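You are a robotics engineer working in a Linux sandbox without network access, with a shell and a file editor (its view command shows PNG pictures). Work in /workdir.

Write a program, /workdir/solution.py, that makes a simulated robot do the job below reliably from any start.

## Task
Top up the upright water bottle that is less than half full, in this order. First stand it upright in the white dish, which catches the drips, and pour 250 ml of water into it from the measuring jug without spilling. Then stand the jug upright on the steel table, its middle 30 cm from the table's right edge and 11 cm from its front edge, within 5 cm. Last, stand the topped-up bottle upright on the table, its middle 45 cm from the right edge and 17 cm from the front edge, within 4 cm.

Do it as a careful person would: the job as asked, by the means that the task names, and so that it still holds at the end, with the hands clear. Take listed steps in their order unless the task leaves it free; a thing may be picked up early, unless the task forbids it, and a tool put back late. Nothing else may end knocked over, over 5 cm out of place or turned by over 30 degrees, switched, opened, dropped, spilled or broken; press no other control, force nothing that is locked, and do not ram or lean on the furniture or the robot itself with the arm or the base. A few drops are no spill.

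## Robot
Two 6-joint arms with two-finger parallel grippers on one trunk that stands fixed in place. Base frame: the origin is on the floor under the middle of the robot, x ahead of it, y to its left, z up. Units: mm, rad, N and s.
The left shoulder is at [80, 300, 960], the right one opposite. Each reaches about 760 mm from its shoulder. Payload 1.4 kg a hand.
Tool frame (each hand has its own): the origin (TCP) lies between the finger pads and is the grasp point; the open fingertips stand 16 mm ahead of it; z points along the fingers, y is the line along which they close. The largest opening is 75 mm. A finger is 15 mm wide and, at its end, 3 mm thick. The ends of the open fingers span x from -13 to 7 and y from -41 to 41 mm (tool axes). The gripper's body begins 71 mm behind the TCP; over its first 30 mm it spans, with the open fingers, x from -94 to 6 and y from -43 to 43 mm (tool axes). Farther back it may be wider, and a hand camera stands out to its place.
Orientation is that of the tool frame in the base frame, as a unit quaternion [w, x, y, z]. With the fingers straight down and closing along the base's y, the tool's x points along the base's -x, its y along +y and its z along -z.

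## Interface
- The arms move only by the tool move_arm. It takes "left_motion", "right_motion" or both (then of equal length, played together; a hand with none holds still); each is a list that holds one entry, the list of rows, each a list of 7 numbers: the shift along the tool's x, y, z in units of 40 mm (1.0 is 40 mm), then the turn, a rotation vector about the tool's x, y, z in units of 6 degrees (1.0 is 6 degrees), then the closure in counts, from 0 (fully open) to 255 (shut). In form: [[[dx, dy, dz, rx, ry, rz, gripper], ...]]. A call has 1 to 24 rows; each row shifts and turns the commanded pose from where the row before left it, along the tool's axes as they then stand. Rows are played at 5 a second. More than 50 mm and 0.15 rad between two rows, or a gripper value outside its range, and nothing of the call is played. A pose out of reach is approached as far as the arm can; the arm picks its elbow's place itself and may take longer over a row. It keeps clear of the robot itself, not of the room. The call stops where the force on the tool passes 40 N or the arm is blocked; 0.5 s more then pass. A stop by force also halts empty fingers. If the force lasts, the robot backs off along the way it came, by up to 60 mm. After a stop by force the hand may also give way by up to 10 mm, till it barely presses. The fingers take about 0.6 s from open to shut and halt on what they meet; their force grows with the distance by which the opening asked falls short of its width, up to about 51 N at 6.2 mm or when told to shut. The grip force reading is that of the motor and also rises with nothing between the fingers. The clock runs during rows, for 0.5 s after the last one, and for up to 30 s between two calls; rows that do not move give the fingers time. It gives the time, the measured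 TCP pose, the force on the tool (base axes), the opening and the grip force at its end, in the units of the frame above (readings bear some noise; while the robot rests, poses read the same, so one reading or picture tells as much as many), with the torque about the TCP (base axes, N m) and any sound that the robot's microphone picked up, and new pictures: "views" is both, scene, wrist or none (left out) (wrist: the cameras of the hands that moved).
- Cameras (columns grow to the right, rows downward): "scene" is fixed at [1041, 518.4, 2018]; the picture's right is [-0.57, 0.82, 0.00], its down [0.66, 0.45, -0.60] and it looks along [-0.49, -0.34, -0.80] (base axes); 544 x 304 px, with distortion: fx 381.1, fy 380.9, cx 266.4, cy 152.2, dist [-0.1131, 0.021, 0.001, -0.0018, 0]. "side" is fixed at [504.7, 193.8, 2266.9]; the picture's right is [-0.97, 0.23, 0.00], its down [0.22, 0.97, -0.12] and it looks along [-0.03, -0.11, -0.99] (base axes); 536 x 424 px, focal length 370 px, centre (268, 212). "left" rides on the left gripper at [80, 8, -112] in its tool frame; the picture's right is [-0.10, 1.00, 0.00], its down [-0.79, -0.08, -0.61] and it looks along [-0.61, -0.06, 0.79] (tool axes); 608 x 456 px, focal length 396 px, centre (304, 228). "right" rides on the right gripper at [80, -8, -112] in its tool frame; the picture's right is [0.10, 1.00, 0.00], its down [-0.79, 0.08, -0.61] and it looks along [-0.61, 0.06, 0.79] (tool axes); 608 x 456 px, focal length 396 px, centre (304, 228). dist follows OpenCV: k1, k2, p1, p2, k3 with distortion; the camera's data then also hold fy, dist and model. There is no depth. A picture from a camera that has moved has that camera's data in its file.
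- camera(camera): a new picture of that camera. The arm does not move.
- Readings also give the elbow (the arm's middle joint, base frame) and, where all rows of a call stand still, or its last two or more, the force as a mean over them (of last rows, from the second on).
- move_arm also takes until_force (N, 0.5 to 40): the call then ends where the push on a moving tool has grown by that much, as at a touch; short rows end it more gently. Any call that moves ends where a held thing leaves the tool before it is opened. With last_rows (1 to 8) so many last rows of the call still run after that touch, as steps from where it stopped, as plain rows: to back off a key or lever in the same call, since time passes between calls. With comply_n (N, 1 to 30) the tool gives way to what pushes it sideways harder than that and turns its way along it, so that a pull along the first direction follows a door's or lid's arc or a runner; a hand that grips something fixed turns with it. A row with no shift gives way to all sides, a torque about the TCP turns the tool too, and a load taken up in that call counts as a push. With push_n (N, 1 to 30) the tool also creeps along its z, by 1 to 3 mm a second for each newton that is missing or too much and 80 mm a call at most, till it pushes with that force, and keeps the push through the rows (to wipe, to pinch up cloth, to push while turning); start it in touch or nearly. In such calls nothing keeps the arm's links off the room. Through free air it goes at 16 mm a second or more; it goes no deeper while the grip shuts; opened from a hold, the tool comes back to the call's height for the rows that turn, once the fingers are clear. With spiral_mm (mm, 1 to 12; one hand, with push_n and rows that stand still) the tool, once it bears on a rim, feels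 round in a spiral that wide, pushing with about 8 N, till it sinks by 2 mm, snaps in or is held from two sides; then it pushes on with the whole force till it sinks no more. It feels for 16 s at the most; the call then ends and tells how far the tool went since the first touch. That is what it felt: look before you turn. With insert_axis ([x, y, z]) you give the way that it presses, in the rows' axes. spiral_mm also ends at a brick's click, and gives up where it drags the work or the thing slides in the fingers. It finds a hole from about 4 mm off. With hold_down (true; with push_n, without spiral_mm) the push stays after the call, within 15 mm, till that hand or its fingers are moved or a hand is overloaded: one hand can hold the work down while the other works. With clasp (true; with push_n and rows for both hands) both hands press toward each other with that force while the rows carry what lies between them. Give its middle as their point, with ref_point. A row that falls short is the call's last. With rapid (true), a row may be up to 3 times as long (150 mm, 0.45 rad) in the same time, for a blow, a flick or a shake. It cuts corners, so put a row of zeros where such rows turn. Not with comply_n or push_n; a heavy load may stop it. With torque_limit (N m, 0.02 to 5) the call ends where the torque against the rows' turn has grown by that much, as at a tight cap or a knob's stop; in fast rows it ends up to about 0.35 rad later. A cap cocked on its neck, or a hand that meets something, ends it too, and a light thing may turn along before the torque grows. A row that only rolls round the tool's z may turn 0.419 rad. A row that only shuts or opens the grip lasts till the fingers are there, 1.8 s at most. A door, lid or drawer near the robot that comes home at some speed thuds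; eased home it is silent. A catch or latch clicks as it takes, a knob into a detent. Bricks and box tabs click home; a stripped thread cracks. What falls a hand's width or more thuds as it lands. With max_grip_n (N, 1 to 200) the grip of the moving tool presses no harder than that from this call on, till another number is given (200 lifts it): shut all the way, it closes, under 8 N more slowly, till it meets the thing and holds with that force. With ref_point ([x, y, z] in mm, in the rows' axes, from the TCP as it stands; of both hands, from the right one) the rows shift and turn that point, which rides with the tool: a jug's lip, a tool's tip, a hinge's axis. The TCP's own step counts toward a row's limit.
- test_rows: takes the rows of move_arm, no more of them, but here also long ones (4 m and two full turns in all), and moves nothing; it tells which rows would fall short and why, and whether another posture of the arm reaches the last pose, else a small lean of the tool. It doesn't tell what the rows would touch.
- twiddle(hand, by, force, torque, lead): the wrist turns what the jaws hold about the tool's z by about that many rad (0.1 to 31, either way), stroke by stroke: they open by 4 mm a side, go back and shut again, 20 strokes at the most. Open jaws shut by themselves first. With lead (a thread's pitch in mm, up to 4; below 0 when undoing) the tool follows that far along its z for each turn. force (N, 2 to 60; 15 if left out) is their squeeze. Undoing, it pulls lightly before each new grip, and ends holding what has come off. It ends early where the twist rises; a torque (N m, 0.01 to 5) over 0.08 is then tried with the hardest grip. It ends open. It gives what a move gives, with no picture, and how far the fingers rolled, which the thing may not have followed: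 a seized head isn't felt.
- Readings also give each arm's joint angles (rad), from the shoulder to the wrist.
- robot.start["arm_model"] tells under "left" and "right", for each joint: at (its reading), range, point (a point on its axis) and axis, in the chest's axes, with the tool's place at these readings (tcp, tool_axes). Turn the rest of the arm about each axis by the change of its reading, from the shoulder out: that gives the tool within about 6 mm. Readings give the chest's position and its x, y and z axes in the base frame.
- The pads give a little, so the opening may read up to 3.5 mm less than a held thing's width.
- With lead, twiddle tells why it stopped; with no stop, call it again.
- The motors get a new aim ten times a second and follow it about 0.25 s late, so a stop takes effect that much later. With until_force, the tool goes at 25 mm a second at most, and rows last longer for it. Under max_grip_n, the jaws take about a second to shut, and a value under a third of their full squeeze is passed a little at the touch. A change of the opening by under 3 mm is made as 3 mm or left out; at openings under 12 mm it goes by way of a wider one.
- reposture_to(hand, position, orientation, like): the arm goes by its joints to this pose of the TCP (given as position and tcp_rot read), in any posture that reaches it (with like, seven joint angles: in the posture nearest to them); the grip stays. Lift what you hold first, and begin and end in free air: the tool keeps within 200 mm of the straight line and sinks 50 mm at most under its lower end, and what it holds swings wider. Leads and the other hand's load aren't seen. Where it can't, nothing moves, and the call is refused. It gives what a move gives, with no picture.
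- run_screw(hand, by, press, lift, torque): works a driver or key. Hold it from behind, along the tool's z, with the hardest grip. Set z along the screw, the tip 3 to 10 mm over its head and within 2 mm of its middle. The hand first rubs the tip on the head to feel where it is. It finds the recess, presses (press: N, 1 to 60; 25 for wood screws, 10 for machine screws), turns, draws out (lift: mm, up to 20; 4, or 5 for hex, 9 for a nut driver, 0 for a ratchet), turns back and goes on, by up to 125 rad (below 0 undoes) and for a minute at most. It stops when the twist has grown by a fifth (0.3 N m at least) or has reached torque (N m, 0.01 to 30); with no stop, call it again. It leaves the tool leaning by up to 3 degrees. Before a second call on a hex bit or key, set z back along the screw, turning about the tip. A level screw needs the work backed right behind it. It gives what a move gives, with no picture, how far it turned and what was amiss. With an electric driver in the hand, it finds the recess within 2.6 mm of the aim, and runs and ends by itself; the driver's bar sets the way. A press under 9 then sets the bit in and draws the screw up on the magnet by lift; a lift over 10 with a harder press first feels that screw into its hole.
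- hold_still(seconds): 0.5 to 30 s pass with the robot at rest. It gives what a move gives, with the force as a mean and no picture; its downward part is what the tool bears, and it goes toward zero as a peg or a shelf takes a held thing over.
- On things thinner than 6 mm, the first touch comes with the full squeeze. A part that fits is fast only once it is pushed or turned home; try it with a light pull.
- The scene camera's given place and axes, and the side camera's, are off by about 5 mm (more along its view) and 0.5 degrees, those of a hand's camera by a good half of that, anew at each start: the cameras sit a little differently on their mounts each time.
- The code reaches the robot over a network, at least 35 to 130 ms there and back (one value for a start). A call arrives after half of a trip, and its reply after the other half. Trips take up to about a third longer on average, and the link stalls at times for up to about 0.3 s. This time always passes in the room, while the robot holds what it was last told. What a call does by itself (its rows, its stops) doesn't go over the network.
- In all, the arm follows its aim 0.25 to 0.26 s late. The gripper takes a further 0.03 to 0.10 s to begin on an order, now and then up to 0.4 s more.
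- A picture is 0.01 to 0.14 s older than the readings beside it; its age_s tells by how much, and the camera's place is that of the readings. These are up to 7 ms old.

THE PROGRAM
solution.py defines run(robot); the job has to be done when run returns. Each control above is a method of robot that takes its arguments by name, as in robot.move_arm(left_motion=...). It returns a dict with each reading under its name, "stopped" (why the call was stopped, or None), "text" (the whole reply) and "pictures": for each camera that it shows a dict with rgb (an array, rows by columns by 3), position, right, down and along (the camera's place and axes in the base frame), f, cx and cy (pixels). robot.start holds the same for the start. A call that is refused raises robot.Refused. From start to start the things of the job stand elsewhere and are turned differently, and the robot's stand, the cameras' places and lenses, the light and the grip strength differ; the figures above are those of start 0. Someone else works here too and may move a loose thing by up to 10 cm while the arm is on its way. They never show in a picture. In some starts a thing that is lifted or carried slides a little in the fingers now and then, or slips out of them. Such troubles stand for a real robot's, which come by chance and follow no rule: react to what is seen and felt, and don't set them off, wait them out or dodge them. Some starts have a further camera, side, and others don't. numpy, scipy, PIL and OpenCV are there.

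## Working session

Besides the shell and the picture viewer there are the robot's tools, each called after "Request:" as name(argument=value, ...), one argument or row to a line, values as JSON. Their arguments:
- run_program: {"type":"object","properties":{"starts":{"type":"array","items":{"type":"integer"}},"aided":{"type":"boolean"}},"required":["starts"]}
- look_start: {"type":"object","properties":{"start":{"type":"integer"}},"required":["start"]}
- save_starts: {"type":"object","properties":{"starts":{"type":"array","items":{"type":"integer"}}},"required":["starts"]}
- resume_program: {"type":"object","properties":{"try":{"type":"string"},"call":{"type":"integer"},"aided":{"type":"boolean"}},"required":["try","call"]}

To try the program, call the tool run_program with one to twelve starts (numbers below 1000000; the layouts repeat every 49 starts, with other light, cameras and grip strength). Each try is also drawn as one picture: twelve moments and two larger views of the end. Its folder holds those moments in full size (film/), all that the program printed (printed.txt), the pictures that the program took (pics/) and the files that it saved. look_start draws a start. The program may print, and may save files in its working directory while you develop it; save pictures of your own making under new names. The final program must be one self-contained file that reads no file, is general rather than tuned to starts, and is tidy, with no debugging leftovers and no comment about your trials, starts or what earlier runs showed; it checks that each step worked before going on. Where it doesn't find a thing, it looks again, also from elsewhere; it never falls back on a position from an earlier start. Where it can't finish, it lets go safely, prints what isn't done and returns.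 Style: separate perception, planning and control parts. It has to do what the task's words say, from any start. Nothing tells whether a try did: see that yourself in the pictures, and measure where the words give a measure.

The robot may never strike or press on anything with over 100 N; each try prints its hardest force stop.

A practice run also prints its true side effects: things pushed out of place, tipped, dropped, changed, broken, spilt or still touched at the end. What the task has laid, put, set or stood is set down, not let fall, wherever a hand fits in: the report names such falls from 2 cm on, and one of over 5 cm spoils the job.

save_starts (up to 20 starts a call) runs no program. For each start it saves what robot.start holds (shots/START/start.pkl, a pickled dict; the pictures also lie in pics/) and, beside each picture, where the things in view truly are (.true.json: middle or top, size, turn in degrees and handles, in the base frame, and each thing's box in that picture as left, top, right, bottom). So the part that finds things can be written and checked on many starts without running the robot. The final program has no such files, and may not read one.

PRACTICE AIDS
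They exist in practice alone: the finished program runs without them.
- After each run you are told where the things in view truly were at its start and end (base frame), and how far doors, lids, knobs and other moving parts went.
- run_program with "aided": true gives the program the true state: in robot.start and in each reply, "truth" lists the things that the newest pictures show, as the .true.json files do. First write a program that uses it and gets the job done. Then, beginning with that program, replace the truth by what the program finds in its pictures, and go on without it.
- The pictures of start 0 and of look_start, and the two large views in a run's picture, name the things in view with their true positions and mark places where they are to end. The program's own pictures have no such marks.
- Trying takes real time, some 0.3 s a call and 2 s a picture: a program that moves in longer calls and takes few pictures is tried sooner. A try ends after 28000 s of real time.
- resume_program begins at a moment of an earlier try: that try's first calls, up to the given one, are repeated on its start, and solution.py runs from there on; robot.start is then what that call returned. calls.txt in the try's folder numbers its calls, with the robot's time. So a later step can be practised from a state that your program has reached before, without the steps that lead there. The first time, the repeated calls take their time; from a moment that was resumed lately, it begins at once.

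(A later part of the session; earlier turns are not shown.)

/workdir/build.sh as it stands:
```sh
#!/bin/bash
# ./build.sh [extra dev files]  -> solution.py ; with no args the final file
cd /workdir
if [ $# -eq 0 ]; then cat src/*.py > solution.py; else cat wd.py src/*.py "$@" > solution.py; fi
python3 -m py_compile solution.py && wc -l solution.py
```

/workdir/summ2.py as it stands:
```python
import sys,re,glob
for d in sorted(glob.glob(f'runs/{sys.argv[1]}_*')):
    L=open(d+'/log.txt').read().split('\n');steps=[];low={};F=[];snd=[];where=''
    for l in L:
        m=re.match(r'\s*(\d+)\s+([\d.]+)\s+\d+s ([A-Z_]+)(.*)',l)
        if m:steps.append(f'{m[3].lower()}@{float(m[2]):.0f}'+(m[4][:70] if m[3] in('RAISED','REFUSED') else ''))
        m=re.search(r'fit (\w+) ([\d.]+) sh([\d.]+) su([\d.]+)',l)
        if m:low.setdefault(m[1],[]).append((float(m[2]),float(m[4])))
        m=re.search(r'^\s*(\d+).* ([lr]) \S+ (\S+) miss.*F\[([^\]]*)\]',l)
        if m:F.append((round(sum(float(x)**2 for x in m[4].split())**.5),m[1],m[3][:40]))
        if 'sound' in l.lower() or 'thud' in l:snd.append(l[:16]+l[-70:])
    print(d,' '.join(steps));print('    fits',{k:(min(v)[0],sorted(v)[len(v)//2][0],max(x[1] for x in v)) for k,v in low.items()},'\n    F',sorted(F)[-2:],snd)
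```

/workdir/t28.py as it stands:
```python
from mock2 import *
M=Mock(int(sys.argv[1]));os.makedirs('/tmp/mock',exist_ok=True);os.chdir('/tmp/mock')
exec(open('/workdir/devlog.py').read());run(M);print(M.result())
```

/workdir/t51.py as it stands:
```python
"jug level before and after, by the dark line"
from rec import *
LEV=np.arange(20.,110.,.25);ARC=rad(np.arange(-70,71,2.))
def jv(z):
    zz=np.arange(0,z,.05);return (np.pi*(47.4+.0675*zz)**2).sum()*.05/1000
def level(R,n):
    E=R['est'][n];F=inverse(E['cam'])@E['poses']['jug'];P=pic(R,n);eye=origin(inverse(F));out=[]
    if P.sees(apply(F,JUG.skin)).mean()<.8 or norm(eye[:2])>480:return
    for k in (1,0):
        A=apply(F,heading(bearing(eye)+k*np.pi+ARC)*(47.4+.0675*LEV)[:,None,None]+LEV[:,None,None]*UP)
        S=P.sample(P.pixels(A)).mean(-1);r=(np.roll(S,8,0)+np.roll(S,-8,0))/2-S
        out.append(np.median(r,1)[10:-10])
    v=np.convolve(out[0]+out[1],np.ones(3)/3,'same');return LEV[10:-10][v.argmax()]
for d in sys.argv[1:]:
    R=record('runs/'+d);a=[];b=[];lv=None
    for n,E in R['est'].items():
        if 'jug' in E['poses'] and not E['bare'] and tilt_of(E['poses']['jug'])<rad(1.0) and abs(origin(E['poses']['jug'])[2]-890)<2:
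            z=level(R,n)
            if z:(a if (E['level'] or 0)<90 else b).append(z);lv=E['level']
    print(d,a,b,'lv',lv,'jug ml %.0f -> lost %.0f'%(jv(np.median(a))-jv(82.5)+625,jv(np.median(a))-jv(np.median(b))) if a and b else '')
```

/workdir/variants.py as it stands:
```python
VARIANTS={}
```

```bash
cd /workdir; export OMP_NUM_THREADS=1 OPENBLAS_NUM_THREADS=1; ./build.sh devlog.py variants.py; timeout 200 python3 t28.py 13 | tail -3
```

```text
2360 solution.py
Done: poured 249 ml.
clock 283 real 56
OK   in 254 spill 0 jug 5/10 bottle 3 dish 26/-1 t 283 cpu 52 calls 259 pics 83
```

Request:
run_program(
  starts=[111,113,114,115,116,118,120,124],
  aided=true,
)

```text
start 111: the program ran to its end; ended at 288 s after 266 calls; force stops 0; side effects: none; picture: runs/022_start111/film.png
truly, at the start (base frame, mm): part-filled water bottle middle [602.0, 85.0, 1007.0], turned -111.0 degrees; dish top [592.0, -68.0, 894.0], turned -119.0 degrees; measuring jug middle [656.0, -255.0, 962.0], turned 86.0 degrees; filling table apron top [585.0, 70.0, 890.0], turned -90.0 degrees; white plastic dish middle [592.0, -68.0, 910.0], turned -119.0 degrees
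truly, at the end (base frame, mm): part-filled water bottle middle [646.0, -126.0, 1007.0], turned -130.0 degrees; dish top [569.0, -39.0, 894.0], turned -112.0 degrees; measuring jug middle [580.0, -282.0, 962.0], turned -87.0 degrees; filling table apron top [585.0, 70.0, 890.0], turned -90.0 degrees; white plastic dish middle [569.0, -39.0, 910.0], turned -112.0 degrees; pump switch middle [634.0, -569.0, 1179.0], turned to -0.0 degrees (shut 0.0, open 90.0); plastic bottle middle [845.0, 25.0, 963.0], turned -107.0 degrees; plastic bottle middle [896.0, -39.0, 922.0], turned -109.0 degrees; plastic bottle middle [930.0, 165.0, 1032.0], turned -97.0 degrees; plastic bottle middle [906.0, -94.0, 957.0], turned 100.0 degrees; plastic bottle middle [980.0, 52.0, 1040.0], turned 64.0 degrees; plastic bottle middle [926.0, -217.0, 900.0], turned -105.0 degrees; plastic bottle middle [998.0, 34.0, 977.0], turned -117.0 degrees; plastic bottle middle [1011.0, -10.0, 929.0], turned 77.0 degrees; plastic bottle middle [949.0, 125.0, 983.0], turned 79.0 degrees; plastic bottle middle [971.0, 198.0, 986.0], turned 78.0 degrees
truly, parts that move: pump switch turns from 0 (shut) to 90 (open) degrees: -0 at the start, -0 to -0 on the way, -0 at the end
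Done: poured 251 ml.
clock 288 real 3886

start 113: the program ran to its end; ended at 285 s after 266 calls; force stops 0; side effects: none; picture: runs/022_start113/film.png
truly, at the start (base frame, mm): part-filled water bottle middle [681.0, 138.0, 1007.0], turned 5.0 degrees; dish top [575.0, 7.0, 894.0], turned -3.0 degrees; measuring jug middle [678.0, -235.0, 962.0], turned -18.0 degrees; filling table apron top [635.0, 120.0, 890.0], turned -90.0 degrees; white plastic dish middle [575.0, 7.0, 910.0], turned -3.0 degrees
truly, at the end (base frame, mm): part-filled water bottle middle [701.0, -70.0, 1007.0], turned -27.0 degrees; dish top [575.0, 7.0, 894.0], turned -3.0 degrees; measuring jug middle [633.0, -231.0, 962.0], turned -83.0 degrees; filling table apron top [635.0, 120.0, 890.0], turned -90.0 degrees; white plastic dish middle [575.0, 7.0, 910.0], turned -3.0 degrees; pump switch middle [684.0, -519.0, 1179.0], turned to -0.0 degrees (shut 0.0, open 90.0); plastic bottle middle [895.0, 75.0, 963.0], turned -107.0 degrees; plastic bottle middle [946.0, 11.0, 922.0], turned -109.0 degrees; plastic bottle middle [956.0, -44.0, 957.0], turned 100.0 degrees; plastic bottle middle [976.0, -167.0, 900.0], turned -105.0 degrees
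truly, parts that move: pump switch turns from 0 (shut) to 90 (open) degrees: -0 at the start, -0 to -0 on the way, -0 at the end
Setback: the left arm stopped: stopped in row 4 (left hand): the held thing left the tool; the commanded pose is now the measured one
Setback: the right arm stopped: stopped (right hand): the held thing left the tool; the commanded pose is now the measured one
Done: poured 245 ml.
clock 284 real 3981

start 114: the program ran to its end; ended at 266 s after 254 calls; force stops 0; side effects: none; picture: runs/022_start114/film.png
truly, at the start (base frame, mm): part-filled water bottle middle [600.0, 138.0, 1007.0], turned -110.0 degrees; dish top [619.0, 7.0, 894.0], turned 99.0 degrees; measuring jug middle [631.0, -180.0, 962.0], turned -27.0 degrees; filling table apron top [585.0, 120.0, 890.0], turned -90.0 degrees; white plastic dish middle [619.0, 7.0, 910.0], turned 99.0 degrees; pump switch middle [634.0, -519.0, 1179.0], turned to -0.0 degrees (shut 0.0, open 90.0); sediment filter bowl middle [664.0, -627.0, 756.0], turned -90.0 degrees
truly, at the end (base frame, mm): part-filled water bottle middle [647.0, -74.0, 1007.0], turned -132.0 degrees; dish top [581.0, 7.0, 894.0], turned 91.0 degrees; measuring jug middle [582.0, -236.0, 962.0], turned -81.0 degrees; filling table apron top [585.0, 120.0, 890.0], turned -90.0 degrees; white plastic dish middle [581.0, 7.0, 910.0], turned 91.0 degrees; pump switch middle [634.0, -519.0, 1179.0], turned to -0.0 degrees (shut 0.0, open 90.0); plastic bottle middle [845.0, 75.0, 963.0], turned -107.0 degrees; plastic bottle middle [896.0, 11.0, 922.0], turned -109.0 degrees; plastic bottle middle [906.0, -44.0, 957.0], turned 100.0 degrees; plastic bottle middle [926.0,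 -167.0, 900.0], turned -105.0 degrees; plastic bottle middle [930.0, 215.0, 1032.0], turned -97.0 degrees; plastic bottle middle [980.0, 102.0, 1040.0], turned 64.0 degrees; plastic bottle middle [998.0, 84.0, 977.0], turned -117.0 degrees; water bottle middle [913.0, -442.0, 957.0], turned -8.0 degrees; bottle cap middle [896.0, -314.0, 847.0], turned -90.0 degrees; bottle cap middle [895.0, -278.0, 847.0], turned -90.0 degrees
truly, parts that move: pump switch turns from 0 (shut) to 90 (open) degrees: -0 at the start, -0 to -0 on the way, -0 at the end; right filling tap turns from 0 (shut) to 90 (open) degrees: 90 at the start, 90 to 90 on the way, 90 at the end
Done: poured 242 ml.
clock 266 real 3743

start 115: the program ran to its end; ended at 239 s after 242 calls; force stops 0; side effects: none; picture: runs/022_start115/film.png
truly, at the start (base frame, mm): part-filled water bottle middle [700.0, 131.0, 1007.0], turned -96.0 degrees; dish top [629.0, -14.0, 894.0], turned -174.0 degrees; measuring jug middle [618.0, -200.0, 962.0], turned -66.0 degrees; filling table apron top [635.0, 120.0, 890.0], turned -90.0 degrees; white plastic dish middle [629.0, -14.0, 910.0], turned -174.0 degrees
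truly, at the end (base frame, mm): part-filled water bottle middle [700.0, -69.0, 1007.0], turned -127.0 degrees; dish top [601.0, -22.0, 894.0], turned 180.0 degrees; measuring jug middle [633.0, -227.0, 962.0], turned -81.0 degrees; filling table apron top [635.0, 120.0, 890.0], turned -90.0 degrees; white plastic dish middle [601.0, -22.0, 910.0], turned 180.0 degrees; pump switch middle [684.0, -519.0, 1179.0], turned to -0.0 degrees (shut 0.0, open 90.0); plastic bottle middle [895.0, 75.0, 963.0], turned -107.0 degrees; plastic bottle middle [946.0, 11.0, 922.0], turned -109.0 degrees
truly, parts that move: pump switch turns from 0 (shut) to 90 (open) degrees: -0 at the start, -0 to -0 on the way, -0 at the end; right filling tap turns from 0 (shut) to 90 (open) degrees: 90 at the start, 90 to 90 on the way, 90 at the end
Done: poured 249 ml.
clock 239 real 3483

start 116: the program ran to its end; ended at 274 s after 261 calls; force stops 0; side effects: none; picture: runs/022_start116/film.png
truly, at the start (base frame, mm): part-filled water bottle middle [647.0, 129.0, 1007.0], turned -149.0 degrees; dish top [552.0, -2.0, 894.0], turned 82.0 degrees; measuring jug middle [583.0, -204.0, 962.0], turned 171.0 degrees; filling table apron top [585.0, 120.0, 890.0], turned -90.0 degrees; white plastic dish middle [552.0, -2.0, 910.0], turned 82.0 degrees; sediment filter bowl middle [664.0, -627.0, 756.0], turned -90.0 degrees
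truly, at the end (base frame, mm): part-filled water bottle middle [650.0, -73.0, 1007.0], turned -174.0 degrees; dish top [552.0, -3.0, 894.0], turned 82.0 degrees; measuring jug middle [584.0, -235.0, 962.0], turned -82.0 degrees; filling table apron top [585.0, 120.0, 890.0], turned -90.0 degrees; white plastic dish middle [552.0, -3.0, 910.0], turned 82.0 degrees; plastic bottle middle [845.0, 75.0, 963.0], turned -107.0 degrees; plastic bottle middle [896.0, 11.0, 922.0], turned -109.0 degrees; plastic bottle middle [906.0, -44.0, 957.0], turned 100.0 degrees; plastic bottle middle [930.0, 215.0, 1032.0], turned -97.0 degrees; water bottle middle [913.0, -442.0, 957.0], turned -8.0 degrees; plastic bottle middle [926.0, -167.0, 900.0], turned -105.0 degrees; bottle cap middle [896.0, -314.0, 847.0], turned -90.0 degrees
truly, parts that move: pump switch turns from 0 (shut) to 90 (open) degrees: -0 at the start, -0 to -0 on the way, -0 at the end; right filling tap turns from 0 (shut) to 90 (open) degrees: 90 at the start, 90 to 90 on the way, 90 at the end
Setback: the right arm stopped: stopped (right hand): the held thing left the tool; the commanded pose is now the measured one
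Done: poured 244 ml.
clock 274 real 4084

start 118: the program ran to its end; ended at 272 s after 246 calls; force stops 0; side effects: none; picture: runs/022_start118/film.png
truly, at the start (base frame, mm): part-filled water bottle middle [717.0, 55.0, 1007.0], turned -116.0 degrees; dish top [581.0, -51.0, 894.0], turned -78.0 degrees; measuring jug middle [586.0, -291.0, 962.0], turned 74.0 degrees; filling table apron top [635.0, 70.0, 890.0], turned -90.0 degrees; white plastic dish middle [581.0, -51.0, 910.0], turned -78.0 degrees
truly, at the end (base frame, mm): part-filled water bottle middle [701.0, -124.0, 1007.0], turned -151.0 degrees; dish top [581.0, -51.0, 894.0], turned -78.0 degrees; measuring jug middle [636.0, -283.0, 962.0], turned -87.0 degrees; filling table apron top [635.0, 70.0, 890.0], turned -90.0 degrees; white plastic dish middle [581.0, -51.0, 910.0], turned -78.0 degrees; pump switch middle [684.0, -569.0, 1179.0], turned to -0.0 degrees (shut 0.0, open 90.0); plastic bottle middle [895.0, 25.0, 963.0], turned -107.0 degrees; plastic bottle middle [946.0, -39.0, 922.0], turned -109.0 degrees
truly, parts that move: pump switch turns from 0 (shut) to 90 (open) degrees: -0 at the start, -0 to -0 on the way, -0 at the end; left filling tap turns from 0 (shut) to 90 (open) degrees: 0 at the start, 0 to 0 on the way, 0 at the end
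Setback: the left arm stopped: stopped in row 5 (left hand): the held thing left the tool; the commanded pose is now the measured one
Done: poured 255 ml.
clock 272 real 3711

start 120: the program ran to its end; ended at 253 s after 245 calls; force stops 0; side effects: none; picture: runs/022_start120/film.png
truly, at the start (base frame, mm): part-filled water bottle middle [648.0, 124.0, 1007.0], turned 73.0 degrees; dish top [526.0, 1.0, 894.0], turned -79.0 degrees; measuring jug middle [615.0, -282.0, 962.0], turned -9.0 degrees; filling table apron top [585.0, 120.0, 890.0], turned -90.0 degrees; white plastic dish middle [526.0, 1.0, 910.0], turned -79.0 degrees
truly, at the end (base frame, mm): part-filled water bottle middle [648.0, -71.0, 1007.0], turned 46.0 degrees; dish top [526.0, 1.0, 894.0], turned -79.0 degrees; measuring jug middle [585.0, -231.0, 962.0], turned -82.0 degrees; filling table apron top [585.0, 120.0, 890.0], turned -90.0 degrees; white plastic dish middle [526.0, 1.0, 910.0], turned -79.0 degrees; pump switch middle [634.0, -519.0, 1179.0], turned to -0.0 degrees (shut 0.0, open 90.0); plastic bottle middle [845.0, 75.0, 963.0], turned -107.0 degrees; plastic bottle middle [896.0, 11.0, 922.0], turned -109.0 degrees; plastic bottle middle [906.0, -44.0, 957.0], turned 100.0 degrees; bottle cap middle [896.0, -314.0, 847.0], turned -90.0 degrees; water bottle middle [913.0, -442.0, 957.0], turned -8.0 degrees; bottle cap middle [895.0, -278.0, 847.0], turned -90.0 degrees; plastic bottle middle [926.0, -167.0, 900.0], turned -105.0 degrees
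truly, parts that move: pump switch turns from 0 (shut) to 90 (open) degrees: -0 at the start, -0 to -0 on the way, -0 at the end
Done: poured 249 ml.
clock 252 real 3628

start 124: the program ran to its end; ended at 278 s after 260 calls; force stops 0; side effects: none; picture: runs/022_start124/film.png
truly, at the start (base frame, mm): part-filled water bottle middle [589.0, 159.0, 1007.0], turned -23.0 degrees; dish top [548.0, 10.0, 894.0], turned 101.0 degrees; measuring jug middle [676.0, -171.0, 962.0], turned 96.0 degrees; white plastic dish middle [548.0, 10.0, 910.0], turned 101.0 degrees; sediment filter bowl middle [664.0, -577.0, 756.0], turned -90.0 degrees; pump switch middle [634.0, -469.0, 1179.0], turned to -0.0 degrees (shut 0.0, open 90.0)
truly, at the end (base frame, mm): part-filled water bottle middle [649.0, -30.0, 1007.0], turned -33.0 degrees; dish top [548.0, 10.0, 894.0], turned 101.0 degrees; measuring jug middle [584.0, -184.0, 962.0], turned -75.0 degrees; filling table apron top [585.0, 170.0, 890.0], turned -90.0 degrees; white plastic dish middle [548.0, 10.0, 910.0], turned 101.0 degrees; pump switch middle [634.0, -469.0, 1179.0], turned to -0.0 degrees (shut 0.0, open 90.0); plastic bottle middle [845.0, 125.0, 963.0], turned -107.0 degrees; plastic bottle middle [896.0, 61.0, 922.0], turned -109.0 degrees; plastic bottle middle [906.0, 6.0, 957.0], turned 100.0 degrees; plastic bottle middle [926.0, -117.0, 900.0], turned -105.0 degrees
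truly, parts that move: pump switch turns from 0 (shut) to 90 (open) degrees: -0 at the start, -0 to -0 on the way, -0 at the end; right filling tap turns from 0 (shut) to 90 (open) degrees: 90 at the start, 90 to 90 on the way, 90 at the end
Done: poured 246 ml.
clock 278 real 3771
```

```bash
cd /workdir && ls && wc -l src/*
```

```text
__pycache__
build.sh
cal1.pkl
cal1.py
cal2.py
cal3.py
cal4.py
cal5.pkl
cal5.py
cal6.py
cal7.py
ctl0.py
ctl1.py
ctl2.py
dev.py
devlog.py
e1.py
e2.py
e3.py
ed.py
ex1.py
ex2.py
ex3.py
ex4.py
ex5.py
ex6.py
ex7.py
ex8.py
ex9.py
kin.py
mock.py
mock0.py
mock2.py
mont.py
old
par.pkl
pics
rec.py
ref16.pkl
runs
shots
solution.py
src
start0
strip.py
summ.py
summ2.py
t1.py
t10.py
t11.py
t12.py
t13.py
t14.py
t15.py
t16.py
t17.py
t18.py
t19.py
t2.py
t20.py
t21.py
t22.py
t23.py
t24.py
t25.py
t26.py
t27.py
t28.py
t29.py
t3.py
t30.py
t31.py
t32.py
t33.py
t34.py
t35.py
t36.py
t37.py
t38.py
t39.py
t4.py
t40.py
t41.py
t42.py
t43.py
t44.py
t45.py
t46.py
t47.py
t48.py
t49.py
t5.py
t50.py
t51.py
t52.py
t53.py
t54.py
t55.py
t56.py
t57.py
t58.py
t59.py
t6.py
t60.py
t61.py
t62.py
t63.py
t7.py
t8.py
t9.py
v
var.py
variants.py
wd.py
x.py
yawc.pkl
    31 src/00_head.py
   206 src/10_geometry.py
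   224 src/20_shapes.py
   288 src/30_edges.py
   221 src/50_world.py
   225 src/55_lookout.py
   428 src/60_plan.py
   118 src/70_arm.py
   193 src/80_skills.py
   128 src/85_pour.py
   212 src/90_job.py
  2274 total
```

```bash
cd /workdir && export OMP_NUM_THREADS=1 OPENBLAS_NUM_THREADS=1 && timeout 200 python3 summ2.py 022 2>&1 | cut -c1-220 | head -150
```

```text
runs/022_start111 find_table@4 find_things@8 move_dish@28 stand_bottle_in_dish@51 turn_jug@85 turn_jug@113 take_jug@137 pour@154 _stream@175 _pause@208 stand_jug@215 stand_bottle_on_table@237 free_hands@275 extra@275 end
    fits {'table': (0.26, 0.42, 2.8), 'jug': (0.22, 0.39, 3.4), 'dish': (0.41, 0.56, 3.8), 'bottle': (0.26, 0.35, 3.1)} 
    F [(18, '158', 'move<lead<_aim<_stream'), (19, '247', 'move<lead<carry<hover')] []
runs/022_start113 find_table@4 find_things@9 stand_bottle_in_dish@31 raised@49 Setback('the left arm stopped: stopped in row 4 (left hand): the held free_hands@49 find_things@54 stand_bottle_in_dish@58 turn_jug@90 take_j
    fits {'table': (0.27, 0.47, 2.4), 'dish': (0.44, 0.54, 1.9), 'jug': (0.2, 0.43, 4.5), 'bottle': (0.18, 0.39, 3.7)} 
    F [(19, '252', 'move<lead<carry<hover'), (21, '251', 'move<lead<carry<hover')] []
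runs/022_start114 find_table@4 find_things@9 move_dish@29 stand_bottle_in_dish@61 turn_jug@93 take_jug@117 pour@138 _stream@158 _pause@191 stand_jug@198 stand_bottle_on_table@220 free_hands@257 extra@257 end@266
    fits {'table': (0.26, 0.36, 1.9), 'jug': (0.19, 0.39, 2.8), 'dish': (0.31, 0.49, 4.0), 'bottle': (0.24, 0.3, 2.1)} 
    F [(21, '166', 'move<lead<_aim<_stream'), (22, '154', 'move<lead<_aim<_stream')] []
runs/022_start115 find_table@4 find_things@8 move_dish@27 stand_bottle_in_dish@49 take_jug@80 pour@104 _stream@132 _pause@164 stand_jug@172 stand_bottle_on_table@194 free_hands@230 extra@230 end@239
    fits {'table': (0.31, 0.52, 2.2), 'dish': (0.35, 0.5, 2.9), 'jug': (0.22, 0.35, 2.5), 'bottle': (0.25, 0.34, 2.1)} 
    F [(21, '141', 'move<lead<_aim<_stream'), (21, '228', 'move<lead<carry<hover')] []
runs/022_start116 find_table@4 find_things@8 stand_bottle_in_dish@28 turn_jug@58 take_jug@86 pour@104 _stream@132 _pause@167 stand_jug@175 stand_bottle_on_table@198 raised@222 Setback('the right arm stopped: stopped (rig
    fits {'table': (0.28, 0.53, 2.0), 'jug': (0.17, 0.36, 2.4), 'dish': (0.37, 0.51, 1.6), 'bottle': (0.18, 0.34, 4.4)} 
    F [(19, '79', 'move<lead<carry<_approach'), (21, '246', 'move<lead<carry<hover')] []
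runs/022_start118 find_table@4 find_things@9 stand_bottle_in_dish@29 raised@50 Setback('the left arm stopped: stopped in row 5 (left hand): the held free_hands@50 find_things@54 stand_bottle_in_dish@59 turn_jug@91 take_j
    fits {'table': (0.27, 0.53, 3.5), 'jug': (0.26, 0.39, 2.9), 'dish': (0.44, 0.53, 1.4), 'bottle': (0.24, 0.41, 2.6)} 
    F [(18, '83', 'move<lead<carry<_approach'), (19, '127', 'move<lead<_aim<_stream')] []
runs/022_start120 find_table@4 find_things@8 stand_bottle_in_dish@28 turn_jug@62 take_jug@89 pour@107 _stream@136 _pause@169 stand_jug@177 stand_bottle_on_table@201 free_hands@244 extra@244 end@252
    fits {'table': (0.26, 0.53, 3.1), 'jug': (0.29, 0.39, 3.5), 'dish': (0.51, 0.54, 3.2), 'bottle': (0.28, 0.36, 2.4)} 
    F [(21, '231', 'move<lead<carry<hover'), (22, '232', 'settle<carry<hover<stand_bottle_on_table')] []
runs/022_start124 find_table@4 find_things@9 stand_bottle_in_dish@30 turn_jug@62 turn_jug@89 take_jug@116 pour@138 _stream@159 _pause@192 stand_jug@199 stand_bottle_on_table@221 free_hands@267 extra@267 end@278
    fits {'table': (0.29, 0.55, 1.6), 'jug': (0.17, 0.34, 1.8), 'dish': (0.43, 0.48, 1.5), 'bottle': (0.29, 0.35, 2.5)} 
    F [(19, '131', 'move<lead<_aim<_stream'), (21, '240', 'move<lead<carry<hover')] []
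```

```bash
cd /workdir && export OMP_NUM_THREADS=1 OPENBLAS_NUM_THREADS=1 && cat runs/022_start116/printed.txt | cut -c1-300; ls runs/022_start116 | head -20; timeout 400 python3 t51.py runs/022_start* 2>&1 | cut -c1-200
```

```text
Setback: the right arm stopped: stopped (right hand): the held thing left the tool; the commanded pose is now the measured one
Done: poured 244 ml.
clock 274 real 4084
calls.txt
film
film.png
log.txt
pics
printed.txt
rec.pkl
solution.py
Traceback (most recent call last):
  File "/workdir/t51.py", line 15, in <module>
    R=record('runs/'+d);a=[];b=[];lv=None
  File "/workdir/rec.py", line 3, in record
    f=open(f'{d}/rec.pkl','rb');R=dict(start=pickle.load(f),calls={},est={},dir=d)
FileNotFoundError: [Errno 2] No such file or directory: 'runs/runs/022_start111/rec.pkl'
```

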